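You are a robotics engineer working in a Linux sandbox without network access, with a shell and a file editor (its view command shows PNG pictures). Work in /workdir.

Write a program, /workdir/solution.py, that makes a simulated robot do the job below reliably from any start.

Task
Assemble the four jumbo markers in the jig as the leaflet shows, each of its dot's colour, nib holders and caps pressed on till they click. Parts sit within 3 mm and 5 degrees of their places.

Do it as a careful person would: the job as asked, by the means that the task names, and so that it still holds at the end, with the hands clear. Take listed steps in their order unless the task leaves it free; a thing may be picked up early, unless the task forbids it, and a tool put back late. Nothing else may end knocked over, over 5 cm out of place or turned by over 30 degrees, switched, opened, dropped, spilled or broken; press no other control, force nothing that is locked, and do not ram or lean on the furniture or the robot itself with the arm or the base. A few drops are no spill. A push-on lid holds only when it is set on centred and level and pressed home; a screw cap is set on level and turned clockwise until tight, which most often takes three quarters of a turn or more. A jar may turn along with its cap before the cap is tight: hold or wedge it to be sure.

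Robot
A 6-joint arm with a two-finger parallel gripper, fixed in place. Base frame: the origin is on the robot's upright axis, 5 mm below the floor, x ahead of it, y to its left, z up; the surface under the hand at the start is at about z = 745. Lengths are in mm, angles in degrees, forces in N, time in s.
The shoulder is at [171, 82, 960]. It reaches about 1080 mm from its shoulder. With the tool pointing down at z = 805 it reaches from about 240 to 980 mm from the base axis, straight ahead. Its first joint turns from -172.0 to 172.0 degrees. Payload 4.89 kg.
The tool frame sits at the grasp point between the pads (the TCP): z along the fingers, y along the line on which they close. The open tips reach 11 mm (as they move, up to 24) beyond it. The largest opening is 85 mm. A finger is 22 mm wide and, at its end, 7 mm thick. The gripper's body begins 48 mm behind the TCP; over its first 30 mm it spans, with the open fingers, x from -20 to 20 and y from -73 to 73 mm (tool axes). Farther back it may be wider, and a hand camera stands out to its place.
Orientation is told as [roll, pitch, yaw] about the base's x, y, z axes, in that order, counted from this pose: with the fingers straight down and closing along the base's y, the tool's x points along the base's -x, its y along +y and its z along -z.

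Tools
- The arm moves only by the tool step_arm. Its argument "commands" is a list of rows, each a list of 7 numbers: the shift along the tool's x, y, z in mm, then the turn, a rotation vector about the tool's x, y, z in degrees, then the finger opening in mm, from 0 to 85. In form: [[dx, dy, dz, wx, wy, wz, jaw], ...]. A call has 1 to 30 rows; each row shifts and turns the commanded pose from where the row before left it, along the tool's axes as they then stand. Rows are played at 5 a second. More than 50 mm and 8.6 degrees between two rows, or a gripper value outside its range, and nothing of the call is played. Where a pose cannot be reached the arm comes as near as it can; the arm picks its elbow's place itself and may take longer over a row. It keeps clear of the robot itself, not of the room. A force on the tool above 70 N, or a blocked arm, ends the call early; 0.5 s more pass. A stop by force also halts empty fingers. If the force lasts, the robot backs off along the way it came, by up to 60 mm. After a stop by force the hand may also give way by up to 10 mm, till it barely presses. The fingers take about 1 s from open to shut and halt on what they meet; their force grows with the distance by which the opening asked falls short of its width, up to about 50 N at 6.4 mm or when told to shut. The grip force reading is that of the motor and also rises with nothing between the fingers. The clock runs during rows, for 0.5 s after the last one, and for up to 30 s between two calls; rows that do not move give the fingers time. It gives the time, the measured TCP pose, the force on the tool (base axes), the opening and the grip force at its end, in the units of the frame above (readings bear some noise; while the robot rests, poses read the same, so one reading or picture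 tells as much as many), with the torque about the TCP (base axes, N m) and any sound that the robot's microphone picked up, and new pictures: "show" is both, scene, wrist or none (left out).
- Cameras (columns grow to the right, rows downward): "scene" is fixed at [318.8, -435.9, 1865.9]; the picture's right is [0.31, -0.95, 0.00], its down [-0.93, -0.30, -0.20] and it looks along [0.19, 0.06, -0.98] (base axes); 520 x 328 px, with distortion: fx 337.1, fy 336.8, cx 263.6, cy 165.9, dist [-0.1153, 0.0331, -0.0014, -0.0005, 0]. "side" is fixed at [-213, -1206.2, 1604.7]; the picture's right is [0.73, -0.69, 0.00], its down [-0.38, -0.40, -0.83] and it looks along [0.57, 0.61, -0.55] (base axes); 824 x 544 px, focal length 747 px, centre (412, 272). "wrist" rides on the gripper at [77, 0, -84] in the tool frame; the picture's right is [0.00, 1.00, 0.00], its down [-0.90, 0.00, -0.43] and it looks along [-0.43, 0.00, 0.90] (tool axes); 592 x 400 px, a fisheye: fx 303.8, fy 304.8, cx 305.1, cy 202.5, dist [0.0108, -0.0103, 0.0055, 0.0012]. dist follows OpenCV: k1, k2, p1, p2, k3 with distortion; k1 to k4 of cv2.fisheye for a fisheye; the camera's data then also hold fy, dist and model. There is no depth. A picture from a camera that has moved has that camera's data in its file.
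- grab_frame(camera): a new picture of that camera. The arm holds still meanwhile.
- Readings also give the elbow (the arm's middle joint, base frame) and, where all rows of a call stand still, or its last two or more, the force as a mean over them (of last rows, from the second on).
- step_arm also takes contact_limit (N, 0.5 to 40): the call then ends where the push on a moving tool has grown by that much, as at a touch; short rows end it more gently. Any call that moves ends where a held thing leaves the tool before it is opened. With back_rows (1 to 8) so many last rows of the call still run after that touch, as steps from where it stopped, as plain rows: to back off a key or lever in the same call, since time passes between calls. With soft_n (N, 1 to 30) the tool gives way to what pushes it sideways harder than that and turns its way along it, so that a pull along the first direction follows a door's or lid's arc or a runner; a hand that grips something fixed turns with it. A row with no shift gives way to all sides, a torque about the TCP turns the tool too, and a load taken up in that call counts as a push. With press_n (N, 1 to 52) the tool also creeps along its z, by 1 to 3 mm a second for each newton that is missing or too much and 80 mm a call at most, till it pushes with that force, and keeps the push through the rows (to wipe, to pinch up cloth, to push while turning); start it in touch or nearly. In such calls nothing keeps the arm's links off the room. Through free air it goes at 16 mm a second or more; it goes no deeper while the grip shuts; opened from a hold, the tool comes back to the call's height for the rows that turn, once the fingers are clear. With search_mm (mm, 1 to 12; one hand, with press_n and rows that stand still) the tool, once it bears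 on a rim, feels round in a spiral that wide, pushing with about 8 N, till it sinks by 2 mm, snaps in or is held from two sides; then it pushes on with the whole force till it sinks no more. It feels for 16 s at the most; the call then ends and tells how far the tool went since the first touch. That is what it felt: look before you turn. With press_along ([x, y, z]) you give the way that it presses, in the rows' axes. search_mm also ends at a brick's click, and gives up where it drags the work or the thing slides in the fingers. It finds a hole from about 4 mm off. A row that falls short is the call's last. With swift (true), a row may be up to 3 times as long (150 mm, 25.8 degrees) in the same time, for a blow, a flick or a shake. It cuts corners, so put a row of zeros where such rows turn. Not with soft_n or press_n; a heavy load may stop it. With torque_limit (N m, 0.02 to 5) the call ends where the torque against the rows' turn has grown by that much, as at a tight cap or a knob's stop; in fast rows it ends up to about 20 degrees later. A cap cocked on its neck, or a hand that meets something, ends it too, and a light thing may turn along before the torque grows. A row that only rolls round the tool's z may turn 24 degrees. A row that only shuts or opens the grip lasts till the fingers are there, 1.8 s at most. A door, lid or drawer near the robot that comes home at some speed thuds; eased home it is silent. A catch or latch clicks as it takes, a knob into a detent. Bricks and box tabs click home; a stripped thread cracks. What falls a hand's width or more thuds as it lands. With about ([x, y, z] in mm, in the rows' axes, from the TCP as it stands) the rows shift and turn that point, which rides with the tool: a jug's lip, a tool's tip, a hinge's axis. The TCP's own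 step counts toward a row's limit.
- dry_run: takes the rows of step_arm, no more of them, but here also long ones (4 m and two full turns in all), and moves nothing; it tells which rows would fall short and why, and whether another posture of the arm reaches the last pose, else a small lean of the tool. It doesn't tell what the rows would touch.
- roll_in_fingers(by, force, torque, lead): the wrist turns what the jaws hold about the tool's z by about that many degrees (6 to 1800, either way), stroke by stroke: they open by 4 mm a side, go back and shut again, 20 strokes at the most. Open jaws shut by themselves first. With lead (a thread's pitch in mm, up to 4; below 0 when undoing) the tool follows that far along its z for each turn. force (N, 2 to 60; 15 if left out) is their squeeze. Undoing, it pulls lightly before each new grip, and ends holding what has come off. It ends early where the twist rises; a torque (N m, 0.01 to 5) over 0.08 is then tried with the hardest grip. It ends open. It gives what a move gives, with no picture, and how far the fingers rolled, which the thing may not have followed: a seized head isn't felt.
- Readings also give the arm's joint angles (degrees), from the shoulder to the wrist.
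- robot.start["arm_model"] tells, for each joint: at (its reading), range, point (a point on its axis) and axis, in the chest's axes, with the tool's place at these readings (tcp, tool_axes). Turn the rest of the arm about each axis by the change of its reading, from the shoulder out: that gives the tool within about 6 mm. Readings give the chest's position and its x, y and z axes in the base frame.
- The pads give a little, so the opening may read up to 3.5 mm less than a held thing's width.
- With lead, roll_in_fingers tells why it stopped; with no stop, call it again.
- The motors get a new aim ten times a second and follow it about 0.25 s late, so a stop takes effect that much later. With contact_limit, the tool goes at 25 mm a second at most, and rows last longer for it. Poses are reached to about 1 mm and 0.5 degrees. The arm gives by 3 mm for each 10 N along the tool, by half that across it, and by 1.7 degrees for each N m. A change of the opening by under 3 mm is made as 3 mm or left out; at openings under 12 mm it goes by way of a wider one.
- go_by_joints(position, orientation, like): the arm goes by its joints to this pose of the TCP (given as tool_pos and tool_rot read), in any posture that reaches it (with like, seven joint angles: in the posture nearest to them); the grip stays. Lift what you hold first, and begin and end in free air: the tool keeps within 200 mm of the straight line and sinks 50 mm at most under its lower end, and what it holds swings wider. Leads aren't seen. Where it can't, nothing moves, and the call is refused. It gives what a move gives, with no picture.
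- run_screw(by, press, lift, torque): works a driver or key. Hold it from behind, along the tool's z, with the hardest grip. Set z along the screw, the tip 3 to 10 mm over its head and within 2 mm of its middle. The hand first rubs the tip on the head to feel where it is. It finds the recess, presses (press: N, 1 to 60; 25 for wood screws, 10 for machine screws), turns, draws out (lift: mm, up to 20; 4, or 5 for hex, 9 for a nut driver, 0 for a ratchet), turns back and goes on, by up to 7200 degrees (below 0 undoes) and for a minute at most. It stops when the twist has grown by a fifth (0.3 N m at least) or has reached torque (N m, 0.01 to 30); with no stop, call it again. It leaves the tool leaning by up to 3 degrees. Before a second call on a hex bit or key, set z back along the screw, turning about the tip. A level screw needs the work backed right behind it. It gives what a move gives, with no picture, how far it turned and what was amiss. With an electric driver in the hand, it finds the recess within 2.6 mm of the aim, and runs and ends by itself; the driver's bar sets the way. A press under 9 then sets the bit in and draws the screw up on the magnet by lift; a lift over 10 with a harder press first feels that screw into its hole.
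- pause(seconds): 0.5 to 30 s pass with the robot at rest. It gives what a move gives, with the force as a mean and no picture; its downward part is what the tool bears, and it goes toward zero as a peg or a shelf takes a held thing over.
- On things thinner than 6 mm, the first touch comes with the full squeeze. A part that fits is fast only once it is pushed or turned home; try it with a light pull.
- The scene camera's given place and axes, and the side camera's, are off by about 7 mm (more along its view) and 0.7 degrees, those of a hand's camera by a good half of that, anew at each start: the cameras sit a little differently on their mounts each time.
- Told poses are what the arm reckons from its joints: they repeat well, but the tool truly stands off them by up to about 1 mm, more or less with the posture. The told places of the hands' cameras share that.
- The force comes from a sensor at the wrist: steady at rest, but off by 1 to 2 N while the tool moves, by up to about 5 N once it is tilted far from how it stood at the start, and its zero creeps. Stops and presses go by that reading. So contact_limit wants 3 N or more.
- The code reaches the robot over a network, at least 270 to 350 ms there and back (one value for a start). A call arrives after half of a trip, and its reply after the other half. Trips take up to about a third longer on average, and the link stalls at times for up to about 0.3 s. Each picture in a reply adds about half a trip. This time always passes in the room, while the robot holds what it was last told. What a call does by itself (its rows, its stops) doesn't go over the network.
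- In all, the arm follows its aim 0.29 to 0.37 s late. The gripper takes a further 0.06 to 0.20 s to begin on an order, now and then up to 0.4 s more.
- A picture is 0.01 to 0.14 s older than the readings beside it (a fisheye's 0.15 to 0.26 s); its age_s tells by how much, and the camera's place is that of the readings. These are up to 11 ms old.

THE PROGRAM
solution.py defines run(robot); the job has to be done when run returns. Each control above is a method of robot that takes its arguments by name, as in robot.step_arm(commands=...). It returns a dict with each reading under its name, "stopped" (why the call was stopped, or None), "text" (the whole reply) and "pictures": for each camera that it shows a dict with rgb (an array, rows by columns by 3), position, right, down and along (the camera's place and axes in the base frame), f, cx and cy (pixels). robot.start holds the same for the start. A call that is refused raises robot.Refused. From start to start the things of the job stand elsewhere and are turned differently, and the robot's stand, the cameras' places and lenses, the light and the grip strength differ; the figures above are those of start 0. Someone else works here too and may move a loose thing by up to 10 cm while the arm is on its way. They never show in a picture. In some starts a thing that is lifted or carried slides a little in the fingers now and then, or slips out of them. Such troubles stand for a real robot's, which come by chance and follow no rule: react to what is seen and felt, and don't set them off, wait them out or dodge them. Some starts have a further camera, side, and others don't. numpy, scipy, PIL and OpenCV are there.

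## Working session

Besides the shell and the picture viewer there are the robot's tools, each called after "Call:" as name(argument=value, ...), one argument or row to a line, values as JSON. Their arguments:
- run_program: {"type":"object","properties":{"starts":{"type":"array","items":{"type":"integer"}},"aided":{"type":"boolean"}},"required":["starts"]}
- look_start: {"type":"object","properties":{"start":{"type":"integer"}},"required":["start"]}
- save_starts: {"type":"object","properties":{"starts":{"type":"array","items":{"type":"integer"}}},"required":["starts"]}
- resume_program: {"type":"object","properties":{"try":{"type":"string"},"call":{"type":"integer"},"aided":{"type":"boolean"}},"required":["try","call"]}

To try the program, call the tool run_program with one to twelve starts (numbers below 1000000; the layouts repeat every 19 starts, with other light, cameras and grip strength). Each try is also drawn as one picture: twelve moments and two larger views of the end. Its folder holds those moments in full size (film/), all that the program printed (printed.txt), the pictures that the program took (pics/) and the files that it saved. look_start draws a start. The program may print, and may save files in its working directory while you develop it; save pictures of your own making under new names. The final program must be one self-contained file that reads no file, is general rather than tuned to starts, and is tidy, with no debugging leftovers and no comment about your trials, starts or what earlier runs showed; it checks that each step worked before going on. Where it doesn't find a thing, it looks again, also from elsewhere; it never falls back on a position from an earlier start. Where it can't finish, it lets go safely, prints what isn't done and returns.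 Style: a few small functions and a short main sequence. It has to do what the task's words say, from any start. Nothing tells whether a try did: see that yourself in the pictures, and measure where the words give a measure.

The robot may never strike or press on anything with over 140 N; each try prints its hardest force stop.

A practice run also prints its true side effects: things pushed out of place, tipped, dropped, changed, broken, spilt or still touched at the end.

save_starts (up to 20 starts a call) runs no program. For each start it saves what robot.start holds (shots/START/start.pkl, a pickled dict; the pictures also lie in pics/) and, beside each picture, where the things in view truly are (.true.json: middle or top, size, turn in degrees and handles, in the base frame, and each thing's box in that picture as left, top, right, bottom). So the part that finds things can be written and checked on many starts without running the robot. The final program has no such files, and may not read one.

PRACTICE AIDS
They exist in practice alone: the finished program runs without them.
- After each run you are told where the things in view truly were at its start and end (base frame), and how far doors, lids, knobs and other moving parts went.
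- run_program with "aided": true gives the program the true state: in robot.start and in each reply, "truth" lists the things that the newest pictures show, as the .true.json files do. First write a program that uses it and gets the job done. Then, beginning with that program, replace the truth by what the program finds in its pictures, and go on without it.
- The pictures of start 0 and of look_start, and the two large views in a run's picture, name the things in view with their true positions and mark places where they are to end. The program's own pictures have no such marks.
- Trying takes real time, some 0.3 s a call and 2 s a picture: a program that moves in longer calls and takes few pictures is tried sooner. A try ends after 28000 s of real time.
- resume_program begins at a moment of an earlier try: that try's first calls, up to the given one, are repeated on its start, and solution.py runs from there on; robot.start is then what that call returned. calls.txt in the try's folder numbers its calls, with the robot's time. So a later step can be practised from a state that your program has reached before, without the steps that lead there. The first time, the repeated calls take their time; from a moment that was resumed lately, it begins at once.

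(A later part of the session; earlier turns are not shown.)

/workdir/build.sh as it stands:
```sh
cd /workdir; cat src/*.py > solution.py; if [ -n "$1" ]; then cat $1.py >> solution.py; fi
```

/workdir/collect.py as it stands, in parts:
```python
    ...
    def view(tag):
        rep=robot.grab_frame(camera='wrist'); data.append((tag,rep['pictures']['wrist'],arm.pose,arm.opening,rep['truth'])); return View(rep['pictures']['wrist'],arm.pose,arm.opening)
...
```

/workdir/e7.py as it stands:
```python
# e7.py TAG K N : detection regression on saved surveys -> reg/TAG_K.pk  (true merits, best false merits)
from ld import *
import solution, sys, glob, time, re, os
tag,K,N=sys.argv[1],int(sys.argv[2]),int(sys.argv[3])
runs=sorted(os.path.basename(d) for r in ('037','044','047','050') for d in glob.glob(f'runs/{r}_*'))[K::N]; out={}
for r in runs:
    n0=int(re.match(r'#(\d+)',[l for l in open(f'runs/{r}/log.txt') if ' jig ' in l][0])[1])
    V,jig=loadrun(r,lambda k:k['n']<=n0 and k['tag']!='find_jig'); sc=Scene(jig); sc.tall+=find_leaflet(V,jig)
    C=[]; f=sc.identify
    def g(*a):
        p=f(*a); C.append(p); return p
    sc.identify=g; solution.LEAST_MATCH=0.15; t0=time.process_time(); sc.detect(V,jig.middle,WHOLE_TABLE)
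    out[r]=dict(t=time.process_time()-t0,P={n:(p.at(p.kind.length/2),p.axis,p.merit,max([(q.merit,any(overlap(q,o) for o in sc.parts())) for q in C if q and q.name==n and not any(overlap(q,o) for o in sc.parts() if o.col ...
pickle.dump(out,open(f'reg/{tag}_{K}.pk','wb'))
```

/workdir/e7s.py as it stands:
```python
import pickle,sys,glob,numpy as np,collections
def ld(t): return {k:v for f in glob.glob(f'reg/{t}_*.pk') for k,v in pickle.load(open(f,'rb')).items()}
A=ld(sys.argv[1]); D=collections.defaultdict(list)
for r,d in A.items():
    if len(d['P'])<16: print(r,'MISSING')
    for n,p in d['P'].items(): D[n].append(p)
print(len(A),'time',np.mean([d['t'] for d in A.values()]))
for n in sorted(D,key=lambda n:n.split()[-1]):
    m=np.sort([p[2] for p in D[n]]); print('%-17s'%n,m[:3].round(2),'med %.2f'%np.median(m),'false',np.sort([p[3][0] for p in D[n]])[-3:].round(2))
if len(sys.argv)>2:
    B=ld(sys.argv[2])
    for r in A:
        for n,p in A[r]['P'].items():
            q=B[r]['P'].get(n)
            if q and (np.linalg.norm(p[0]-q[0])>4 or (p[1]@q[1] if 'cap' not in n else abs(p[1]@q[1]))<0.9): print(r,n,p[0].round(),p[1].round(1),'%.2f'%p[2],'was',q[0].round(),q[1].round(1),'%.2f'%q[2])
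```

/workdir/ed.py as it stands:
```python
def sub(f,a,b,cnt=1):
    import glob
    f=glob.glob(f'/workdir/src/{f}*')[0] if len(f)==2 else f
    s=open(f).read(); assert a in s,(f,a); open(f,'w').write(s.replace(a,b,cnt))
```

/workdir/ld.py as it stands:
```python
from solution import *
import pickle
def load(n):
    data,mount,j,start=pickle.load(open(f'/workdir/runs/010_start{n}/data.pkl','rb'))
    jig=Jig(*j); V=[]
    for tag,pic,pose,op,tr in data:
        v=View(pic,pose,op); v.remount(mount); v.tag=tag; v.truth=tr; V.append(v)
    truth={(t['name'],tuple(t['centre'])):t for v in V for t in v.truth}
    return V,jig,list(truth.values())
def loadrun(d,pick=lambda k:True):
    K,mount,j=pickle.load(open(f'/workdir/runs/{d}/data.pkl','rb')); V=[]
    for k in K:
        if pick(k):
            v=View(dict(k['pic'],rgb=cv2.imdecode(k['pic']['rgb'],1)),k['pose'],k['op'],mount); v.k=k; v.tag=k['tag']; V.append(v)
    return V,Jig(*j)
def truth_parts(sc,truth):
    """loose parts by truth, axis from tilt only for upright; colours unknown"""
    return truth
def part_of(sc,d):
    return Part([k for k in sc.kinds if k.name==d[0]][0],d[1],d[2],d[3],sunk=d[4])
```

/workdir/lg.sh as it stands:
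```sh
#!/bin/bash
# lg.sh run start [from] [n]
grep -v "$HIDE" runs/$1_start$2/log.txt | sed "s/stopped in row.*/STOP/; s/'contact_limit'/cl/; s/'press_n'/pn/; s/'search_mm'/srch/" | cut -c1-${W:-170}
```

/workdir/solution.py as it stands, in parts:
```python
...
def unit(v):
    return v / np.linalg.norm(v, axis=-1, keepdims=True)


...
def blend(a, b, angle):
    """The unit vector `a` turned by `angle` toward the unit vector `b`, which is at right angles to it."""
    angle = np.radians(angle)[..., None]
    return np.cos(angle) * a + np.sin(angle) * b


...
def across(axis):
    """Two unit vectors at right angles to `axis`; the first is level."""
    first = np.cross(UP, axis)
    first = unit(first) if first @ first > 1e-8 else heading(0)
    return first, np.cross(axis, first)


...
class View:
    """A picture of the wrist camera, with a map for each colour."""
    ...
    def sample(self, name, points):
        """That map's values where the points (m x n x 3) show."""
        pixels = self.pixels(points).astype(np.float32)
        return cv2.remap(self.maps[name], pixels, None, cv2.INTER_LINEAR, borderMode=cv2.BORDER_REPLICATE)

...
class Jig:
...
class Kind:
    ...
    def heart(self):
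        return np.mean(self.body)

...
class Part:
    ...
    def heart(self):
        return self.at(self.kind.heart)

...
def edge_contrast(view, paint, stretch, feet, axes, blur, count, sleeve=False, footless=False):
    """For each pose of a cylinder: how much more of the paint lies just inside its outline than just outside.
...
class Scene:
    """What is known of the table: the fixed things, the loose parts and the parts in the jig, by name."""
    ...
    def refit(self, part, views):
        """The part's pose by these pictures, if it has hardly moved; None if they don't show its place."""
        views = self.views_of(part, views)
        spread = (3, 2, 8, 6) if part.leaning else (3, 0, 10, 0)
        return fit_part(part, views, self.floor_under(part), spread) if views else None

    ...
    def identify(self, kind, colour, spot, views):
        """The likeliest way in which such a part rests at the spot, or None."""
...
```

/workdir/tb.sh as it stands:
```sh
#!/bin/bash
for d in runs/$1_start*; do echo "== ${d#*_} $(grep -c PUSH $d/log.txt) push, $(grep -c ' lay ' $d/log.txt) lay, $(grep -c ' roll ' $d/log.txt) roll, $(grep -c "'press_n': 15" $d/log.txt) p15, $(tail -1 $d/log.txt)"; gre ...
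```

```bash
cd /workdir && export OMP_NUM_THREADS=1 OPENBLAS_NUM_THREADS=1; python3 - <<'E'
from ed import sub
sub('50', '''    A sleeve bears lettering, and its ends are hidden, so that only the near halves of its rims show.
''', '''    Of a sleeve the ends are hidden, so that only the near halves of its rims show.
''')
sub('50', '''    depths = min(margin, 0.7 * radius) + np.array([0, 2.5, 5] if sleeve else [0])
    inside = np.max([view.sample(paint, points - depth * normals) for depth in depths], 0)
''','''    inside = view.sample(paint, points - min(margin, 0.7 * radius) * normals)
''')
sub('50', '''def likeness(part, views, feet, axes, blur):''', '''def mouth_contrast(view, middles, axes, radius):
    """For each pose of a round mouth: how much darker it is than its rim, at places all round."""
    side = unit(np.cross(axes, middles - view.eye) + 1e-6)
    ring = radius * blend(side[:, None], np.cross(axes, side)[:, None], np.arange(0, 360, 20))
    rim, inside = (view.sample("light", middles[:, None] + share * ring) + 0.02 for share in (0.88, 0.5))
    return np.log(rim / inside)


def likeness(part, views, feet, axes, blur):''')
sub('50', '''        rest = [edge_contrast(''', '''        if labelled and part.axis[2] > 0.95:
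            body *= 1 + mouth_contrast(view, feet + kind.length * axes, axes, kind.mouth[1]).mean(1).clip(0, 1)
        rest = [edge_contrast(''')
sub('50', '''    middles = (mouth + steps @ across(unit(view.eye - mouth)))[:, None]
    ring = radius * blend(*across(part.axis), np.arange(0, 360, 20))
    rim, inside = (view.sample("light", middles + share * ring) + 0.02 for share in (0.88, 0.5))
    return np.percentile(np.log(rim / inside), 25, axis=1).max()
''', '''    middles = mouth + steps @ across(unit(view.eye - mouth))
    return np.percentile(mouth_contrast(view, middles, part.axis, radius), 25, axis=1).max()
''')
sub('60', 'light = np.log(np.ma.median', 'light = np.ma.log(np.ma.median')
E
./build.sh; awk 'length>120' solution.py; (python3 e7.py v2 0 2 & python3 e7.py v2 1 2; wait); python3 e7s.py v2 base
```

```text
48 time 16.06809786872917
black barrel      [0.41 0.49 0.51] med 0.71 false [0.34 0.36 0.36]
blue barrel       [0.69 0.71 0.73] med 1.00 false [0.27 0.29 0.29]
red barrel        [0.86 0.89 0.89] med 1.10 false [0.2  0.21 0.26]
green barrel      [0.62 0.63 0.65] med 0.83 false [0.24 0.28 0.29]
black cap         [0.51 0.61 0.64] med 0.76 false [0.3  0.31 0.31]
blue cap          [0.86 0.87 0.89] med 0.96 false [0.18 0.19 0.25]
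red cap           [0.81 0.82 0.86] med 0.98 false [0.24 0.25 0.29]
green cap         [0.68 0.72 0.74] med 0.88 false [0.18 0.18 0.19]
black ink core    [0.58 0.58 0.59] med 0.77 false [0.4  0.43 0.44]
blue ink core     [0.97 0.98 0.98] med 1.06 false [0.29 0.31 0.31]
red ink core      [0.77 0.89 0.89] med 1.01 false [0.3  0.31 0.34]
green ink core    [0.67 0.73 0.77] med 0.94 false [0.26 0.26 0.26]
black nib holder  [0.51 0.52 0.58] med 0.75 false [0.3  0.32 0.37]
blue nib holder   [0.66 0.69 0.69] med 0.88 false [0.17 0.18 0.18]
red nib holder    [0.71 0.79 0.79] med 0.92 false [0.17 0.18 0.19]
green nib holder  [0.54 0.59 0.59] med 0.78 false [0.   0.19 0.24]
037_start57 black barrel [ 546. -109.  788.] [-0.  0.  1.] 0.89 was [ 545. -116.  788.] [-0.  0. -1.] 0.24
047_start80 red barrel [648. 157. 746.] [0.2 1.  0. ] 0.86 was [650. 161. 746.] [0.2 1.  0. ] 0.69
050_start99 red barrel [616. 163. 746.] [0.1 1.  0. ] 0.96 was [618. 178. 746.] [-0.1 -1.   0. ] 0.30
```

```bash
cd /workdir && export OMP_NUM_THREADS=1 OPENBLAS_NUM_THREADS=1; cat src_v5_050/*.py > old.py; cat > e10.py <<'E'
# close-view regression old vs new
import solution as N, old as O, pickle, glob, sys, cv2, numpy as np, collections
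M=collections.defaultdict(list)
for d in sorted(glob.glob('runs/04[47]_*')+glob.glob('runs/050_*'))[int(sys.argv[1])::2]:
    K,mount,j=pickle.load(open(d+'/data.pkl','rb')); i=0
    while i<len(K)-1:
        a,b=K[i],K[i+1]; i+=1
        if not(a['tag']==b['tag']=='close_views' and np.all(a['cur'][2]==b['cur'][2])): continue
        i+=1; R=[]
        for S in (O,N):
            V=[S.View(dict(k['pic'],rgb=cv2.imdecode(k['pic']['rgb'],1)),k['pose'],k['op'],mount) for k in (a,b)]; sc=S.Scene(S.Jig(*j)); c=a['cur']
            k=[k for k in sc.kinds if k.name==c[0]][0]; R.append(sc.identify(k,c[1],S.Part(k,c[1],c[2],c[3]).heart,V))
        o,n=R
        if o and n: M[n.name].append((round(float(n.match),2),round(float(o.match),2)))
        if (o is None)!=(n is None) or o and (np.linalg.norm(o.heart-n.heart)>1.5 or abs(o.axis@n.axis)<0.99): print(d[5:],a['n'],c[:2],*[p and (p.heart.round().tolist(),p.axis.round(2).tolist(),round(float(p.match),2)) for p in R])
for n in M: print(n,sorted(M[n])[:3])
E
(python3 e10.py 0 > reg/a.txt & python3 e10.py 1 > reg/b.txt; wait); grep -h "^0" reg/a.txt reg/b.txt; grep -hv "^0" reg/a.txt reg/b.txt | sort | grep -E "black|green"
```

```text
044_start72 124 ('barrel', 'blue') ([602.0, -113.0, 779.0], [0.02, -0.87, 0.49], 0.43) ([603.0, -109.0, 779.0], [-0.03, -0.89, 0.45], 0.57)
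047_start82 107 ('barrel', 'black') ([931.0, 43.0, 778.0], [0.0, -0.0, 1.0], 0.31) ([930.0, 41.0, 778.0], [-0.0, 0.0, 1.0], 0.44)
047_start84 85 ('barrel', 'black') ([647.0, -156.0, 779.0], [0.0, 0.0, 1.0], 0.35) ([645.0, -156.0, 779.0], [-0.0, -0.0, 1.0], 0.51)
050_start95 67 ('nib holder', 'black') ([439.0, -450.0, 757.0], [-0.19, -0.98, 0.0], 0.3) ([436.0, -463.0, 757.0], [0.17, 0.99, 0.0], 0.31)
050_start99 135 ('barrel', 'red') ([619.0, 181.0, 746.0], [-0.0, -1.0, 0.0], 0.35) ([617.0, 156.0, 746.0], [0.08, 1.0, 0.0], 0.97)
050_start99 139 ('barrel', 'red') None ([616.0, 159.0, 746.0], [-0.07, -1.0, 0.0], 0.7)
050_start99 159 ('barrel', 'red') ([618.0, 181.0, 746.0], [0.02, -1.0, 0.0], 0.35) ([617.0, 156.0, 746.0], [0.06, 1.0, 0.0], 0.98)
black barrel [(0.44, 0.31), (0.44, 0.34), (0.48, 0.33)]
black barrel [(0.51, 0.36), (0.52, 0.36), (0.54, 0.38)]
black cap [(0.37, 0.37), (0.47, 0.48), (0.49, 0.49)]
black cap [(0.66, 0.66), (0.67, 0.67), (0.67, 0.67)]
black ink core [(0.53, 0.53), (0.53, 0.53), (0.55, 0.55)]
black ink core [(0.55, 0.55), (0.55, 0.55), (0.56, 0.56)]
black nib holder [(0.31, 0.3), (0.57, 0.57), (0.59, 0.58)]
black nib holder [(0.53, 0.53), (0.58, 0.58), (0.62, 0.63)]
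green barrel [(0.52, 0.52), (0.54, 0.54), (0.63, 0.46)]
green barrel [(0.73, 0.54), (0.76, 0.46), (0.76, 0.51)]
green cap [(0.63, 0.63), (0.64, 0.64), (0.65, 0.65)]
green cap [(0.65, 0.65), (0.7, 0.7), (0.71, 0.71)]
green ink core [(0.64, 0.64), (0.72, 0.72), (0.74, 0.74)]
green ink core [(0.67, 0.67), (0.68, 0.68), (0.68, 0.68)]
green nib holder [(0.68, 0.68), (0.69, 0.69), (0.71, 0.71)]
green nib holder [(0.7, 0.7), (0.71, 0.71), (0.72, 0.72)]
```

```bash
cd /workdir && export OMP_NUM_THREADS=1 OPENBLAS_NUM_THREADS=1; cat > e11.py <<'E'
# upright barrel position error (close views + hover) old vs new
import solution as N, old as O, pickle, glob, sys, cv2, numpy as np, collections
L=pickle.load(open('lay.pk','rb')); E=collections.defaultdict(list)
for d in sorted(glob.glob('runs/04[47]_*')+glob.glob('runs/050_*')):
    K,mount,j=pickle.load(open(d+'/data.pkl','rb')); T=np.array([t['centre'] for t in L[int(d.split('start')[1])%19][3] if 'barrel' in t['name']])
    for G in zip(K,K[1:],K[2:]):
        c=G[2]['cur']
        if [k['tag'] for k in G]!=['close_views']*2+['take'] or c[0]!='barrel' or c[3][2]<0.95: continue
        e=[]
        for S in (O,N):
            V=[S.View(dict(k['pic'],rgb=cv2.imdecode(k['pic']['rgb'],1)),k['pose'],k['op'],mount) for k in G]; sc=S.Scene(S.Jig(*j))
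            p=sc.refit(S.Part(sc.kinds[0],c[1],c[2],c[3]),V); e.append(np.linalg.norm(T[:,:2]-p.foot[:2],axis=1).min())
            h=sc.refit(p,V[2:]); q=sc.refit(p,V[:2]); e+=[h.match/q.match,np.linalg.norm(h.heart-q.heart)] if h else [1,0]
        if e[0]<8: E[c[1]].append(e)
for c in E: A=np.array(E[c]); print(c,len(A),'mean',A.mean(0).round(2),'max',A.max(0).round(1),'min',A.min(0).round(2))
E
python3 e11.py
```

```text
black 37 mean [0.86 0.79 1.07 0.93 0.81 0.86] max [1.7 1.1 9.  1.8 1.3 3.8] min [0.08 0.36 0.15 0.05 0.43 0.21]
green 34 mean [0.85 0.97 0.57 0.95 1.04 0.44] max [1.9 1.3 1.3 2.  1.4 0.9] min [0.06 0.73 0.05 0.16 0.78 0.09]
red 34 mean [0.61 0.94 0.54 0.74 1.03 0.53] max [1.4 1.6 1.1 1.6 1.5 1.1] min [0.14 0.62 0.06 0.16 0.71 0.11]
blue 34 mean [0.73 1.01 0.59 0.85 1.12 0.49] max [1.7 1.4 1.3 1.9 1.5 1.4] min [0.14 0.65 0.12 0.16 0.62 0.03]
```

```bash
cd /workdir && export OMP_NUM_THREADS=1; python3 - <<'E'
import pickle,glob,collections
C=collections.defaultdict(collections.Counter)
for d in sorted(glob.glob('runs/027_*')+glob.glob('runs/03[01]_*')):
    try: K=pickle.load(open(d+'/data.pkl','rb'))[0]
    except Exception as e: continue
    for t in K[-1]['truth']: C[t['name']][t['tilt']]+=1
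for n in C: print(n,sorted(C[n].items()))
E
./build.sh dev; du -sh runs; df -h . | tail -1
```

```text
marker barrel [(0, 108)]
ink core [(0, 107), (180, 1)]
nib holder [(0, 102), (1, 4), (2, 1), (90, 1)]
jumbo cap [(0, 102), (1, 4), (2, 1), (90, 1)]
4.0G	runs
/dev/vda        252G  5.6G   76G   7% /
```

Call:
run_program(
  starts=[103,104,105,106,107,108,109,110,111,112,113,114],
)

```text
start 103: the program ran to its end; ended at 1080 s after 423 calls; force stops 0; side effects: none; picture: runs/051_start103/film.png
truly, at the start (base frame, mm): marker barrel middle [647.0, -157.0, 784.0], turned -160.0 degrees; ink core middle [711.0, 99.0, 792.0], turned -95.0 degrees; marker barrel middle [520.0, -35.0, 784.0], turned -53.0 degrees; ink core middle [701.0, -6.0, 792.0], turned -95.0 degrees; marker barrel middle [695.0, 256.0, 784.0], turned 39.0 degrees; ink core middle [716.0, 151.0, 792.0], turned -95.0 degrees; marker barrel middle [772.0, -179.0, 784.0], turned 103.0 degrees; ink core middle [706.0, 47.0, 792.0], turned -95.0 degrees; nib holder middle [468.0, -592.0, 754.0], turned 45.0 degrees; jumbo cap middle [602.0, -696.0, 753.0], turned -133.0 degrees; nib holder middle [696.0, -565.0, 754.0], turned 154.0 degrees; jumbo cap middle [669.0, -512.0, 753.0], turned 5.0 degrees; nib holder middle [803.0, -299.0, 754.0], turned 173.0 degrees; jumbo cap middle [536.0, -349.0, 753.0], turned 29.0 degrees; nib holder middle [580.0, -186.0, 754.0], turned -80.0 degrees; jumbo cap middle [547.0, -619.0, 753.0], turned -131.0 degrees
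truly, at the end (base frame, mm): marker barrel middle [699.0, -164.0, 789.0], turned -159.0 degrees; ink core middle [699.0, -164.0, 796.0], turned -117.0 degrees; marker barrel middle [694.0, -217.0, 789.0], turned -103.0 degrees; ink core middle [694.0, -217.0, 796.0], turned -120.0 degrees; marker barrel middle [689.0, -269.0, 789.0], turned -2.0 degrees; ink core middle [689.0, -269.0, 796.0], turned -124.0 degrees; marker barrel middle [684.0, -320.0, 789.0], turned 59.0 degrees; ink core middle [685.0, -319.0, 796.0], turned -134.0 degrees; nib holder middle [699.0, -164.0, 847.0], turned 170.0 degrees; jumbo cap middle [699.0, -164.0, 863.0], turned 158.0 degrees; nib holder middle [694.0, -217.0, 847.0], turned 169.0 degrees; jumbo cap middle [694.0, -217.0, 863.0], turned 167.0 degrees; nib holder middle [689.0, -269.0, 847.0], turned 160.0 degrees; jumbo cap middle [689.0, -269.0, 863.0], turned 164.0 degrees; nib holder middle [684.0, -320.0, 847.0], turned 159.0 degrees; jumbo cap middle [684.0, -320.0, 863.0], turned 162.0 degrees

start 104: the program ran to its end; ended at 1237 s after 466 calls; force stops 0; side effects: none; picture: runs/051_start104/film.png
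truly, at the start (base frame, mm): marker barrel middle [582.0, -210.0, 792.0], turned 156.0 degrees; ink core middle [579.0, -323.0, 801.0], turned -129.0 degrees; marker barrel middle [480.0, -379.0, 792.0], turned 179.0 degrees; ink core middle [511.0, -407.0, 801.0], turned -129.0 degrees; marker barrel middle [732.0, -428.0, 792.0], turned 170.0 degrees; ink core middle [613.0, -281.0, 801.0], turned -129.0 degrees; marker barrel middle [468.0, -609.0, 792.0], turned -174.0 degrees; ink core middle [545.0, -365.0, 801.0], turned -129.0 degrees; nib holder middle [215.0, -769.0, 762.0], turned -169.0 degrees; jumbo cap middle [279.0, -630.0, 761.0], turned 68.0 degrees; nib holder middle [316.0, -567.0, 762.0], turned -161.0 degrees; jumbo cap middle [203.0, -987.0, 761.0], turned 9.0 degrees; nib holder middle [278.0, -479.0, 762.0], turned 140.0 degrees; jumbo cap middle [339.0, -750.0, 761.0], turned -33.0 degrees; nib holder middle [258.0, -910.0, 762.0], turned 33.0 degrees; jumbo cap middle [142.0, -704.0, 761.0], turned -46.0 degrees
truly, at the end (base frame, mm): marker barrel middle [426.0, -535.0, 798.0], turned 125.0 degrees; ink core middle [427.0, -535.0, 805.0], turned -152.0 degrees; marker barrel middle [392.0, -577.0, 798.0], turned 141.0 degrees; ink core middle [392.0, -578.0, 805.0], turned -148.0 degrees; marker barrel middle [358.0, -619.0, 798.0], turned 140.0 degrees; ink core middle [358.0, -620.0, 805.0], turned -154.0 degrees; marker barrel middle [325.0, -661.0, 798.0], turned 156.0 degrees; ink core middle [325.0, -661.0, 805.0], turned -168.0 degrees; nib holder middle [426.0, -535.0, 858.0], turned 130.0 degrees; jumbo cap middle [426.0, -535.0, 874.0], turned 107.0 degrees; nib holder middle [392.0, -577.0, 858.0], turned 112.0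 degrees; jumbo cap middle [392.0, -577.0, 874.0], turned 143.0 degrees; nib holder middle [358.0, -619.0, 858.0], turned 140.0 degrees; jumbo cap middle [358.0, -619.0, 874.0], turned 133.0 degrees; nib holder middle [325.0, -661.0, 858.0], turned 131.0 degrees; jumbo cap middle [325.0, -661.0, 874.0], turned 130.0 degrees

start 105: the program ran to its end; ended at 1367 s after 525 calls; force stops 0; side effects: none; picture: runs/051_start105/film.png
truly, at the start (base frame, mm): marker barrel middle [458.0, -99.0, 784.0], turned 73.0 degrees; ink core middle [648.0, 196.0, 791.0], turned -87.0 degrees; marker barrel middle [466.0, 261.0, 784.0], turned -133.0 degrees; ink core middle [653.0, 92.0, 791.0], turned -87.0 degrees; marker barrel middle [571.0, -50.0, 784.0], turned -113.0 degrees; ink core middle [645.0, 248.0, 791.0], turned -87.0 degrees; marker barrel middle [757.0, 287.0, 784.0], turned -45.0 degrees; ink core middle [650.0, 144.0, 791.0], turned -87.0 degrees; nib holder middle [499.0, -387.0, 754.0], turned -43.0 degrees; jumbo cap middle [800.0, -275.0, 753.0], turned 114.0 degrees; nib holder middle [717.0, -144.0, 754.0], turned -100.0 degrees; jumbo cap middle [672.0, -302.0, 753.0], turned -112.0 degrees; nib holder middle [641.0, -414.0, 754.0], turned 97.0 degrees; jumbo cap middle [720.0, -362.0, 753.0], turned 79.0 degrees; nib holder middle [680.0, -482.0, 754.0], turned -101.0 degrees; jumbo cap middle [583.0, -191.0, 753.0], turned 127.0 degrees
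truly, at the end (base frame, mm): marker barrel middle [673.0, -66.0, 789.0], turned 42.0 degrees; ink core middle [673.0, -65.0, 796.0], turned -113.0 degrees; marker barrel middle [676.0, -118.0, 789.0], turned -176.0 degrees; ink core middle [675.0, -118.0, 796.0], turned -120.0 degrees; marker barrel middle [678.0, -170.0, 789.0], turned -151.0 degrees; ink core middle [677.0, -170.0, 796.0], turned -113.0 degrees; marker barrel middle [680.0, -222.0, 789.0], turned -106.0 degrees; ink core middle [680.0, -221.0, 796.0], turned -113.0 degrees; nib holder middle [673.0, -66.0, 847.0], turned 170.0 degrees; jumbo cap middle [673.0, -66.0, 863.0], turned 176.0 degrees; nib holder middle [676.0, -118.0, 847.0], turned 109.0 degrees; jumbo cap middle [676.0, -118.0, 863.0], turned 170.0 degrees; nib holder middle [678.0, -170.0, 847.0], turned -180.0 degrees; jumbo cap middle [678.0, -170.0, 863.0], turned 163.0 degrees; nib holder middle [680.0, -222.0, 847.0], turned -137.0 degrees; jumbo cap middle [680.0, -222.0, 863.0], turned 167.0 degrees

start 106: the program ran to its end; ended at 1033 s after 407 calls; force stops 0; side effects: none; picture: runs/051_start106/film.png
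truly, at the start (base frame, mm): marker barrel middle [762.0, -363.0, 776.0], turned -22.0 degrees; ink core middle [848.0, -93.0, 785.0], turned -134.0 degrees; marker barrel middle [1023.0, -244.0, 776.0], turned -103.0 degrees; ink core middle [771.0, -174.0, 785.0], turned -134.0 degrees; marker barrel middle [789.0, 14.0, 776.0], turned 130.0 degrees; ink core middle [887.0, -53.0, 785.0], turned -134.0 degrees; marker barrel middle [708.0, -23.0, 776.0], turned 48.0 degrees; ink core middle [810.0, -134.0, 785.0], turned -134.0 degrees; nib holder middle [690.0, -467.0, 744.0], turned -49.0 degrees; jumbo cap middle [336.0, -638.0, 744.0], turned 41.0 degrees; nib holder middle [499.0, -561.0, 744.0], turned -86.0 degrees; jumbo cap middle [354.0, -521.0, 744.0], turned -33.0 degrees; nib holder middle [377.0, -449.0, 744.0], turned -155.0 degrees; jumbo cap middle [589.0, -469.0, 744.0], turned -22.0 degrees; nib holder middle [505.0, -731.0, 744.0], turned -117.0 degrees; jumbo cap middle [373.0, -763.0, 744.0], turned -28.0 degrees
truly, at the end (base frame, mm): marker barrel middle [681.0, -292.0, 782.0], turned -14.0 degrees; ink core middle [681.0, -291.0, 790.0], turned -143.0 degrees; marker barrel middle [643.0, -332.0, 782.0], turned -63.0 degrees; ink core middle [643.0, -332.0, 790.0], turned -162.0 degrees; marker barrel middle [604.0, -373.0, 782.0], turned 103.0 degrees; ink core middle [603.0, -373.0, 790.0], turned -155.0 degrees; marker barrel middle [565.0, -414.0, 782.0], turned 46.0 degrees; ink core middle [565.0, -414.0, 790.0], turned -171.0 degrees; nib holder middle [681.0, -292.0, 844.0], turned 150.0 degrees; jumbo cap middle [681.0, -292.0, 861.0], turned 145.0 degrees; nib holder middle [643.0, -332.0, 844.0], turned 140.0 degrees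; jumbo cap middle [643.0, -332.0, 861.0], turned 154.0 degrees; nib holder middle [604.0, -373.0, 844.0], turned 151.0 degrees; jumbo cap middle [604.0, -373.0, 861.0], turned 105.0 degrees; nib holder middle [565.0, -414.0, 844.0], turned 129.0 degrees; jumbo cap middle [565.0, -414.0, 861.0], turned 150.0 degrees

start 107: the program ran to its end; ended at 1170 s after 444 calls; force stops 0; side effects: none; picture: runs/051_start107/film.png
truly, at the start (base frame, mm): marker barrel middle [861.0, 163.0, 792.0], turned -159.0 degrees; ink core middle [629.0, 158.0, 801.0], turned -92.0 degrees; marker barrel middle [454.0, 224.0, 792.0], turned -150.0 degrees; ink core middle [627.0, 51.0, 801.0], turned -92.0 degrees; marker barrel middle [691.0, -57.0, 792.0], turned -175.0 degrees; ink core middle [631.0, 211.0, 801.0], turned -92.0 degrees; marker barrel middle [554.0, 175.0, 792.0], turned -135.0 degrees; ink core middle [628.0, 104.0, 801.0], turned -92.0 degrees; nib holder middle [644.0, -325.0, 762.0], turned 145.0 degrees; jumbo cap middle [764.0, -336.0, 761.0], turned -6.0 degrees; nib holder middle [486.0, -526.0, 762.0], turned -12.0 degrees; jumbo cap middle [546.0, -380.0, 761.0], turned -68.0 degrees; nib holder middle [784.0, -122.0, 762.0], turned 101.0 degrees; jumbo cap middle [651.0, -484.0, 761.0], turned -74.0 degrees; nib holder middle [569.0, -252.0, 762.0], turned -110.0 degrees; jumbo cap middle [458.0, -457.0, 761.0], turned 69.0 degrees
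truly, at the end (base frame, mm): marker barrel middle [637.0, -104.0, 798.0], turned 179.0 degrees; ink core middle [637.0, -104.0, 805.0], turned -119.0 degrees; marker barrel middle [636.0, -158.0, 798.0], turned 131.0 degrees; ink core middle [636.0, -157.0, 805.0], turned -109.0 degrees; marker barrel middle [634.0, -211.0, 798.0], turned 134.0 degrees; ink core middle [634.0, -212.0, 805.0], turned -127.0 degrees; marker barrel middle [633.0, -265.0, 798.0], turned 178.0 degrees; ink core middle [633.0, -265.0, 805.0], turned -126.0 degrees; nib holder middle [637.0, -104.0, 858.0], turned -156.0 degrees; jumbo cap middle [637.0, -104.0, 874.0], turned 172.0 degrees; nib holder middle [636.0, -158.0, 858.0], turned 170.0 degrees; jumbo cap middle [636.0, -158.0, 874.0], turned 155.0 degrees; nib holder middle [634.0, -211.0, 858.0], turned 160.0 degrees; jumbo cap middle [634.0, -211.0, 874.0], turned 165.0 degrees; nib holder middle [633.0, -265.0, 858.0], turned 171.0 degrees; jumbo cap middle [633.0, -265.0, 874.0], turned 174.0 degrees

start 108: the program ran to its end; ended at 1288 s after 503 calls; force stops 0; side effects: none; picture: runs/051_start108/film.png
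truly, at the start (base frame, mm): marker barrel middle [672.0, 219.0, 778.0], turned 116.0 degrees; ink core middle [346.0, 532.0, 786.0], turned -38.0 degrees; marker barrel middle [312.0, 671.0, 778.0], turned 151.0 degrees; ink core middle [431.0, 465.0, 786.0], turned -38.0 degrees; marker barrel middle [517.0, 216.0, 778.0], turned -22.0 degrees; ink core middle [303.0, 565.0, 786.0], turned -38.0 degrees; marker barrel middle [620.0, 457.0, 778.0], turned 105.0 degrees; ink core middle [388.0, 498.0, 786.0], turned -38.0 degrees; nib holder middle [891.0, 153.0, 747.0], turned 86.0 degrees; jumbo cap middle [601.0, 271.0, 746.0], turned 1.0 degrees; nib holder middle [794.0, 315.0, 747.0], turned 110.0 degrees; jumbo cap middle [715.0, 136.0, 746.0], turned 67.0 degrees; nib holder middle [854.0, -4.0, 747.0], turned -107.0 degrees; jumbo cap middle [825.0, 243.0, 746.0], turned 13.0 degrees; nib holder middle [596.0, 176.0, 747.0], turned -92.0 degrees; jumbo cap middle [698.0, 396.0, 746.0], turned 1.0 degrees
truly, at the end (base frame, mm): marker barrel middle [560.0, 382.0, 783.0], turned 107.0 degrees; ink core middle [559.0, 382.0, 791.0], turned -76.0 degrees; marker barrel middle [603.0, 348.0, 783.0], turned 101.0 degrees; ink core middle [603.0, 348.0, 791.0], turned -40.0 degrees; marker barrel middle [645.0, 315.0, 783.0], turned -10.0 degrees; ink core middle [645.0, 316.0, 791.0], turned -91.0 degrees; marker barrel middle [688.0, 282.0, 783.0], turned 72.0 degrees; ink core middle [688.0, 282.0, 791.0], turned -67.0 degrees; nib holder middle [560.0, 382.0, 843.0], turned -150.0 degrees; jumbo cap middle [560.0, 382.0, 860.0], turned 157.0 degrees; nib holder middle [603.0, 348.0, 843.0], turned -131.0 degrees; jumbo cap middle [603.0, 348.0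, 860.0], turned -138.0 degrees; nib holder middle [645.0, 315.0, 843.0], turned -128.0 degrees; jumbo cap middle [645.0, 315.0, 860.0], turned -139.0 degrees; nib holder middle [688.0, 282.0, 843.0], turned -131.0 degrees; jumbo cap middle [688.0, 282.0, 860.0], turned -142.0 degrees

start 109: the program ran to its end; ended at 1164 s after 437 calls; force stops 0; side effects: none; picture: runs/051_start109/film.png
truly, at the start (base frame, mm): marker barrel middle [781.0, -207.0, 780.0], turned 117.0 degrees; ink core middle [674.0, 113.0, 788.0], turned -95.0 degrees; marker barrel middle [561.0, -57.0, 780.0], turned -13.0 degrees; ink core middle [666.0, 8.0, 788.0], turned -95.0 degrees; marker barrel middle [751.0, -260.0, 780.0], turned -110.0 degrees; ink core middle [678.0, 165.0, 788.0], turned -95.0 degrees; marker barrel middle [719.0, -150.0, 780.0], turned -76.0 degrees; ink core middle [670.0, 61.0, 788.0], turned -95.0 degrees; nib holder middle [472.0, -287.0, 750.0], turned -61.0 degrees; jumbo cap middle [566.0, -166.0, 750.0], turned 16.0 degrees; nib holder middle [469.0, -198.0, 750.0], turned -59.0 degrees; jumbo cap middle [445.0, -391.0, 750.0], turned 166.0 degrees; nib holder middle [731.0, -326.0, 750.0], turned 65.0 degrees; jumbo cap middle [468.0, -574.0, 750.0], turned 76.0 degrees; nib holder middle [776.0, -695.0, 750.0], turned -157.0 degrees; jumbo cap middle [629.0, -424.0, 750.0], turned -88.0 degrees
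truly, at the end (base frame, mm): marker barrel middle [667.0, -150.0, 786.0], turned 68.0 degrees; ink core middle [668.0, -150.0, 793.0], turned -124.0 degrees; marker barrel middle [663.0, -203.0, 786.0], turned -23.0 degrees; ink core middle [663.0, -203.0, 793.0], turned -132.0 degrees; marker barrel middle [659.0, -255.0, 786.0], turned -141.0 degrees; ink core middle [659.0, -255.0, 793.0], turned -127.0 degrees; marker barrel middle [655.0, -307.0, 786.0], turned -97.0 degrees; ink core middle [655.0, -307.0, 793.0], turned -156.0 degrees; nib holder middle [667.0, -150.0, 844.0], turned 170.0 degrees; jumbo cap middle [667.0, -150.0, 860.0], turned -171.0 degrees; nib holder middle [663.0, -203.0, 844.0], turned 168.0 degrees; jumbo cap middle [663.0, -203.0, 860.0], turned 157.0 degrees; nib holder middle [659.0, -255.0, 844.0], turned 171.0 degrees; jumbo cap middle [659.0, -255.0, 860.0], turned 160.0 degrees; nib holder middle [655.0, -307.0, 844.0], turned 171.0 degrees; jumbo cap middle [655.0, -307.0, 860.0], turned 157.0 degrees

start 110: the program ran to its end; ended at 1337 s after 514 calls; force stops 0; side effects: none; picture: runs/051_start110/film.png
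truly, at the start (base frame, mm): marker barrel middle [502.0, -148.0, 792.0], turned 35.0 degrees; ink core middle [569.0, 77.0, 800.0], turned -88.0 degrees; marker barrel middle [606.0, -110.0, 778.0], turned 60.0 degrees; ink core middle [572.0, -30.0, 800.0], turned -88.0 degrees; marker barrel middle [682.0, -190.0, 792.0], turned 73.0 degrees; ink core middle [567.0, 130.0, 800.0], turned -88.0 degrees; marker barrel middle [604.0, 192.0, 792.0], turned 107.0 degrees; ink core middle [570.0, 24.0, 800.0], turned -88.0 degrees; nib holder middle [438.0, -376.0, 762.0], turned 152.0 degrees; jumbo cap middle [676.0, -401.0, 761.0], turned 63.0 degrees; nib holder middle [616.0, -612.0, 762.0], turned 175.0 degrees; jumbo cap middle [761.0, -477.0, 761.0], turned 165.0 degrees; nib holder middle [615.0, -704.0, 762.0], turned 83.0 degrees; jumbo cap middle [736.0, -364.0, 761.0], turned -163.0 degrees; nib holder middle [530.0, -279.0, 762.0], turned 132.0 degrees; jumbo cap middle [486.0, -460.0, 761.0], turned 132.0 degrees
truly, at the end (base frame, mm): marker barrel middle [590.0, -185.0, 798.0], turned -17.0 degrees; ink core middle [591.0, -185.0, 805.0], turned -114.0 degrees; marker barrel middle [592.0, -237.0, 798.0], turned 162.0 degrees; ink core middle [592.0, -237.0, 805.0], turned -153.0 degrees; marker barrel middle [594.0, -291.0, 798.0], turned 52.0 degrees; ink core middle [593.0, -291.0, 805.0], turned -138.0 degrees; marker barrel middle [595.0, -344.0, 798.0], turned 57.0 degrees; ink core middle [595.0, -345.0, 805.0], turned -117.0 degrees; nib holder middle [590.0, -185.0, 857.0], turned 159.0 degrees; jumbo cap middle [590.0, -185.0, 873.0], turned 156.0 degrees; nib holder middle [592.0, -237.0, 857.0], turned 169.0 degrees; jumbo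 cap middle [592.0, -238.0, 873.0], turned 177.0 degrees; nib holder middle [594.0, -291.0, 857.0], turned 171.0 degrees; jumbo cap middle [594.0, -291.0, 873.0], turned -170.0 degrees; nib holder middle [595.0, -344.0, 857.0], turned -177.0 degrees; jumbo cap middle [595.0, -344.0, 873.0], turned 164.0 degrees

start 111: the program ran to its end; ended at 1222 s after 459 calls; force stops 0; side effects: none; picture: runs/051_start111/film.png
truly, at the start (base frame, mm): marker barrel middle [550.0, 0.0, 787.0], turned -99.0 degrees; ink core middle [605.0, 283.0, 795.0], turned -83.0 degrees; marker barrel middle [528.0, 194.0, 787.0], turned 59.0 degrees; ink core middle [617.0, 180.0, 795.0], turned -83.0 degrees; marker barrel middle [866.0, 194.0, 787.0], turned 137.0 degrees; ink core middle [598.0, 335.0, 795.0], turned -83.0 degrees; marker barrel middle [724.0, 36.0, 787.0], turned -159.0 degrees; ink core middle [611.0, 231.0, 795.0], turned -83.0 degrees; nib holder middle [701.0, -326.0, 758.0], turned 77.0 degrees; jumbo cap middle [720.0, -11.0, 757.0], turned 20.0 degrees; nib holder middle [563.0, -512.0, 758.0], turned -89.0 degrees; jumbo cap middle [791.0, -196.0, 757.0], turned 80.0 degrees; nib holder middle [722.0, -119.0, 758.0], turned 142.0 degrees; jumbo cap middle [711.0, -255.0, 757.0], turned -76.0 degrees; nib holder middle [909.0, -407.0, 758.0], turned 13.0 degrees; jumbo cap middle [777.0, -304.0, 757.0], turned 84.0 degrees
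truly, at the end (base frame, mm): marker barrel middle [649.0, 23.0, 793.0], turned -105.0 degrees; ink core middle [648.0, 24.0, 800.0], turned -103.0 degrees; marker barrel middle [655.0, -29.0, 793.0], turned 3.0 degrees; ink core middle [655.0, -29.0, 800.0], turned -103.0 degrees; marker barrel middle [661.0, -80.0, 793.0], turned 94.0 degrees; ink core middle [660.0, -80.0, 800.0], turned -128.0 degrees; marker barrel middle [667.0, -132.0, 793.0], turned 159.0 degrees; ink core middle [667.0, -131.0, 800.0], turned -118.0 degrees; nib holder middle [649.0, 23.0, 850.0], turned 179.0 degrees; jumbo cap middle [649.0, 23.0, 866.0], turned 179.0 degrees; nib holder middle [655.0, -29.0, 851.0], turned 180.0 degrees; jumbo cap middle [655.0, -29.0, 867.0], turned 177.0 degrees; nib holder middle [661.0, -80.0, 851.0], turned 168.0 degrees; jumbo cap middle [661.0, -80.0, 866.0], turned 173.0 degrees; nib holder middle [667.0, -132.0, 851.0], turned 158.0 degrees; jumbo cap middle [667.0, -132.0, 866.0], turned 173.0 degrees

start 112: the program ran to its end; ended at 1262 s after 478 calls; force stops 0; side effects: none; picture: runs/051_start112/film.png
truly, at the start (base frame, mm): marker barrel middle [323.0, -322.0, 782.0], turned -8.0 degrees; ink core middle [573.0, -422.0, 790.0], turned -142.0 degrees; marker barrel middle [410.0, -474.0, 782.0], turned 11.0 degrees; ink core middle [489.0, -488.0, 790.0], turned -142.0 degrees; marker barrel middle [218.0, -456.0, 782.0], turned 139.0 degrees; ink core middle [615.0, -389.0, 790.0], turned -142.0 degrees; marker barrel middle [699.0, -534.0, 782.0], turned -165.0 degrees; ink core middle [531.0, -455.0, 790.0], turned -142.0 degrees; nib holder middle [70.0, -582.0, 751.0], turned 176.0 degrees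; jumbo cap middle [282.0, -508.0, 751.0], turned -17.0 degrees; nib holder middle [97.0, -729.0, 751.0], turned 12.0 degrees; jumbo cap middle [-6.0, -898.0, 751.0], turned -84.0 degrees; nib holder middle [255.0, -610.0, 751.0], turned -37.0 degrees; jumbo cap middle [140.0, -793.0, 751.0], turned 156.0 degrees; nib holder middle [-79.0, -833.0, 751.0], turned 78.0 degrees; jumbo cap middle [314.0, -779.0, 751.0], turned 142.0 degrees
truly, at the end (base frame, mm): marker barrel middle [377.0, -595.0, 787.0], turned -68.0 degrees; ink core middle [377.0, -595.0, 794.0], turned -169.0 degrees; marker barrel middle [334.0, -629.0, 787.0], turned 1.0 degrees; ink core middle [334.0, -628.0, 794.0], turned -162.0 degrees; marker barrel middle [293.0, -661.0, 787.0], turned 98.0 degrees; ink core middle [293.0, -661.0, 794.0], turned -169.0 degrees; marker barrel middle [251.0, -695.0, 787.0], turned 158.0 degrees; ink core middle [250.0, -695.0, 794.0], turned -178.0 degrees; nib holder middle [377.0, -595.0, 846.0], turned 136.0 degrees; jumbo cap middle [377.0, -595.0, 863.0], turned 119.0 degrees; nib holder middle [334.0, -629.0, 846.0], turned 120.0 degrees; jumbo cap middle [334.0, -629.0, 863.0], turned 107.0 degrees; nib holder middle [293.0, -661.0, 846.0], turned 128.0 degrees; jumbo cap middle [293.0, -661.0, 863.0], turned 118.0 degrees; nib holder middle [251.0, -695.0, 846.0], turned 128.0 degrees; jumbo cap middle [251.0, -695.0, 863.0], turned 128.0 degrees

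start 113: the program ran to its end; ended at 1192 s after 442 calls; force stops 0; side effects: none; picture: runs/051_start113/film.png
truly, at the start (base frame, mm): marker barrel middle [687.0, 121.0, 787.0], turned 52.0 degrees; ink core middle [566.0, 153.0, 795.0], turned -92.0 degrees; marker barrel middle [560.0, 309.0, 787.0], turned -107.0 degrees; ink core middle [562.0, 44.0, 795.0], turned -92.0 degrees; marker barrel middle [422.0, -178.0, 787.0], turned -26.0 degrees; ink core middle [568.0, 207.0, 795.0], turned -92.0 degrees; marker barrel middle [492.0, -194.0, 787.0], turned 125.0 degrees; ink core middle [564.0, 99.0, 795.0], turned -92.0 degrees; nib holder middle [443.0, -546.0, 756.0], turned -132.0 degrees; jumbo cap middle [525.0, -462.0, 755.0], turned 169.0 degrees; nib holder middle [491.0, -402.0, 756.0], turned -110.0 degrees; jumbo cap middle [452.0, -334.0, 755.0], turned -97.0 degrees; nib holder middle [349.0, -547.0, 756.0], turned -32.0 degrees; jumbo cap middle [708.0, -517.0, 755.0], turned 44.0 degrees; nib holder middle [601.0, -515.0, 756.0], turned -51.0 degrees; jumbo cap middle [627.0, -86.0, 755.0], turned 65.0 degrees
truly, at the end (base frame, mm): marker barrel middle [572.0, -109.0, 792.0], turned 28.0 degrees; ink core middle [571.0, -109.0, 800.0], turned -103.0 degrees; marker barrel middle [570.0, -163.0, 792.0], turned 176.0 degrees; ink core middle [570.0, -163.0, 800.0], turned -109.0 degrees; marker barrel middle [568.0, -217.0, 792.0], turned -56.0 degrees; ink core middle [568.0, -218.0, 800.0], turned -134.0 degrees; marker barrel middle [566.0, -271.0, 792.0], turned 117.0 degrees; ink core middle [566.0, -272.0, 800.0], turned -133.0 degrees; nib holder middle [572.0, -108.0, 852.0], turned 2.0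 degrees; jumbo cap middle [572.0, -108.0, 869.0], turned 150.0 degrees; nib holder middle [570.0, -163.0, 852.0], turned 162.0 degrees; jumbo cap middle [570.0, -163.0, 869.0], turned 158.0 degrees; nib holder middle [568.0, -217.0, 852.0], turned 160.0 degrees; jumbo cap middle [568.0, -217.0, 869.0], turned 158.0 degrees; nib holder middle [566.0, -271.0, 852.0], turned 160.0 degrees; jumbo cap middle [566.0, -271.0, 869.0], turned 165.0 degrees

start 114: the program ran to its end; ended at 1230 s after 488 calls; force stops 0; side effects: none; picture: runs/051_start114/film.png
truly, at the start (base frame, mm): marker barrel middle [547.0, -110.0, 788.0], turned -58.0 degrees; ink core middle [604.0, 16.0, 796.0], turned -94.0 degrees; marker barrel middle [745.0, 65.0, 788.0], turned -145.0 degrees; ink core middle [598.0, -90.0, 796.0], turned -94.0 degrees; marker barrel middle [734.0, -345.0, 788.0], turned -70.0 degrees; ink core middle [608.0, 68.0, 796.0], turned -94.0 degrees; marker barrel middle [722.0, -91.0, 788.0], turned 163.0 degrees; ink core middle [601.0, -37.0, 796.0], turned -94.0 degrees; nib holder middle [768.0, -710.0, 757.0], turned 48.0 degrees; jumbo cap middle [437.0, -457.0, 757.0], turned -101.0 degrees; nib holder middle [531.0, -418.0, 757.0], turned -115.0 degrees; jumbo cap middle [427.0, -592.0, 757.0], turned 20.0 degrees; nib holder middle [684.0, -600.0, 757.0], turned -121.0 degrees; jumbo cap middle [624.0, -788.0, 757.0], turned 158.0 degrees; nib holder middle [492.0, -318.0, 757.0], turned -107.0 degrees; jumbo cap middle [439.0, -339.0, 757.0], turned -3.0 degrees
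truly, at the end (base frame, mm): marker barrel middle [601.0, -247.0, 793.0], turned -68.0 degrees; ink core middle [601.0, -247.0, 800.0], turned -111.0 degrees; marker barrel middle [598.0, -300.0, 793.0], turned 165.0 degrees; ink core middle [598.0, -300.0, 800.0], turned -110.0 degrees; marker barrel middle [594.0, -353.0, 793.0], turned -91.0 degrees; ink core middle [594.0, -353.0, 800.0], turned -137.0 degrees; marker barrel middle [591.0, -405.0, 793.0], turned 143.0 degrees; ink core middle [590.0, -406.0, 800.0], turned -126.0 degrees; nib holder middle [679.0, -807.0, 756.0], turned -79.0 degrees; jumbo cap middle [437.0, -457.0, 757.0], turned -101.0 degrees; nib holder middle [598.0, -300.0, 852.0], turned -172.0 degrees; jumbo cap middle [598.0, -300.0, 868.0], turned 156.0 degrees; nib holder middle [594.0, -353.0, 852.0], turned 169.0 degrees; jumbo cap middle [594.0, -353.0, 868.0], turned -177.0 degrees; nib holder middle [591.0, -405.0, 852.0], turned 172.0 degrees; jumbo cap middle [591.0, -405.0, 868.0], turned 155.0 degrees
```

```bash
cd /workdir; cp -r src src_v6_051; cat > tb2.sh <<'E'
./tb.sh $1 | sed 's/a move was cut short (stopped in row [0-9]*: the held thing left[^;]*;[^;]*;/SLIP;/g; s/ END calls.*//' | cut -c1-${W:-300} | grep -v '^$'
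E
chmod +x tb2.sh; ./tb2.sh 051; HIDE='^    #' W=150 ./lg.sh 051 114 | grep -n -E "black nib|jig|cut short|RECOVER" | head -40
```

```text
== start103 8 push, 0 lay, 0 roll, 1 p15,
== start104 8 push, 3 lay, 0 roll, 0 p15,
== start105 8 push, 3 lay, 1 roll, 0 p15,
SLIP;#63 SEARCH blue nib holder;SLIP;#125 SEARCH green barrel;the green nib holder may have been moved;FORGET green nib holder;#382 SEARCH green nib holder;
== start106 6 push, 0 lay, 0 roll, 0 p15,
== start107 8 push, 1 lay, 0 roll, 0 p15,
the black nib holder may have been moved;FORGET black nib holder;#62 SEARCH black nib holder;
== start108 8 push, 2 lay, 0 roll, 0 p15,
the black barrel may have been moved;the black cap may have been moved;#466 SEARCH black cap;
== start109 8 push, 1 lay, 0 roll, 0 p15,
== start110 8 push, 1 lay, 0 roll, 1 p15,
SLIP;#246 SEARCH blue ink core;
== start111 8 push, 2 lay, 0 roll, 3 p15,
== start112 8 push, 4 lay, 0 roll, 1 p15,
== start113 8 push, 0 lay, 0 roll, 0 p15,
the black nib holder may have been moved;#295 SEARCH black nib holder;
== start114 6 push, 1 lay, 0 roll, 3 p15,
the black nib holder may have been moved;FORGET black nib holder;#73 SEARCH black nib holder;4 the black nib holder lies where it can't be gripped;#338 SEARCH black nib holder;2 the black nib holder lies where it can't be gripped;#374 SEARCH black nib holder;2 the black nib holder lies where it can'
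1:#39 t76 jig [ 571.  -324.3  783. ] yaw -3.7 scale 1.016 table 745.4 ('green', 'red', 'blue', 'black') mount [ 3.   0.   5.3  0.2  0.2 -0.3] 
3:  #43 inspect black nib holder m0.78 at [ 767.  -710.6  757.2] ax [0.66 0.75 0.  ]  2 
4:  #43 take black nib holder slant 90 w 50.8 open 64.8 cost 32
6:the black nib holder may have been moved
7:  #45 RECOVER 65.2
15:   FORGET black nib holder
20:  #73 SEARCH black nib holder
21:   found black nib holder m0.82 at [ 678.  -807.2  756.5] ax [ 0.82  0.47 -0.33] 
56:  #160 inspect black nib holder m0.69 at [ 678.1 -807.1  756.5] ax [ 0.82  0.47 -0.33]  2 
57:the black nib holder lies where it can't be gripped
58:  #160 RECOVER 85.2
118:#316 t818 FIT black nib holder
119:  #320 inspect black nib holder m0.72 at [ 678.  -807.   756.5] ax [ 0.82  0.47 -0.33]  2 
120:the black nib holder lies where it can't be gripped
121:  #320 RECOVER 84.8
122:#322 t832 FIT black nib holder
123:  #326 inspect black nib holder m0.71 at [ 677.9 -807.1  756.5] ax [ 0.82  0.47 -0.33]  2 
124:the black nib holder lies where it can't be gripped
125:  #326 RECOVER 84.8
126:#328 t846 FIT black nib holder
127:  #332 inspect black nib holder m0.69 at [ 678.1 -807.1  756.5] ax [ 0.82  0.47 -0.33]  2 
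128:the black nib holder lies where it can't be gripped
129:  #332 RECOVER 84.8
130:#334 t860 FIT black nib holder
131:   #336 sees black nib holder m0.11 off [1.7 5.7 1.4] 
132:   #338 sees black nib holder m0.11 off [-5.3 -2.7  5.3] 
133:  #338 SEARCH black nib holder
134:   found black nib holder m0.75 at [ 677.8 -806.8  756.5] ax [ 0.82  0.46 -0.33] 
135:  #362 inspect black nib holder m0.70 at [ 678.  -807.2  756.5] ax [ 0.82  0.47 -0.33]  2 
136:the black nib holder lies where it can't be gripped
137:  #362 RECOVER 84.8
138:#364 t927 FIT black nib holder
139:  #368 inspect black nib holder m0.70 at [ 678.1 -807.   756.5] ax [ 0.82  0.47 -0.33]  2 
140:the black nib holder lies where it can't be gripped
141:  #368 RECOVER 84.8
142:#370 t941 FIT black nib holder
143:   #372 sees black nib holder m0.12 off [-1.8  5.2  4.2] 
144:   #374 sees black nib holder m0.13 off [-5.  -2.7  5. ] 
145:  #374 SEARCH black nib holder
146:   found black nib holder m0.76 at [ 677.8 -806.8  756.5] ax [ 0.82  0.47 -0.33] 
```

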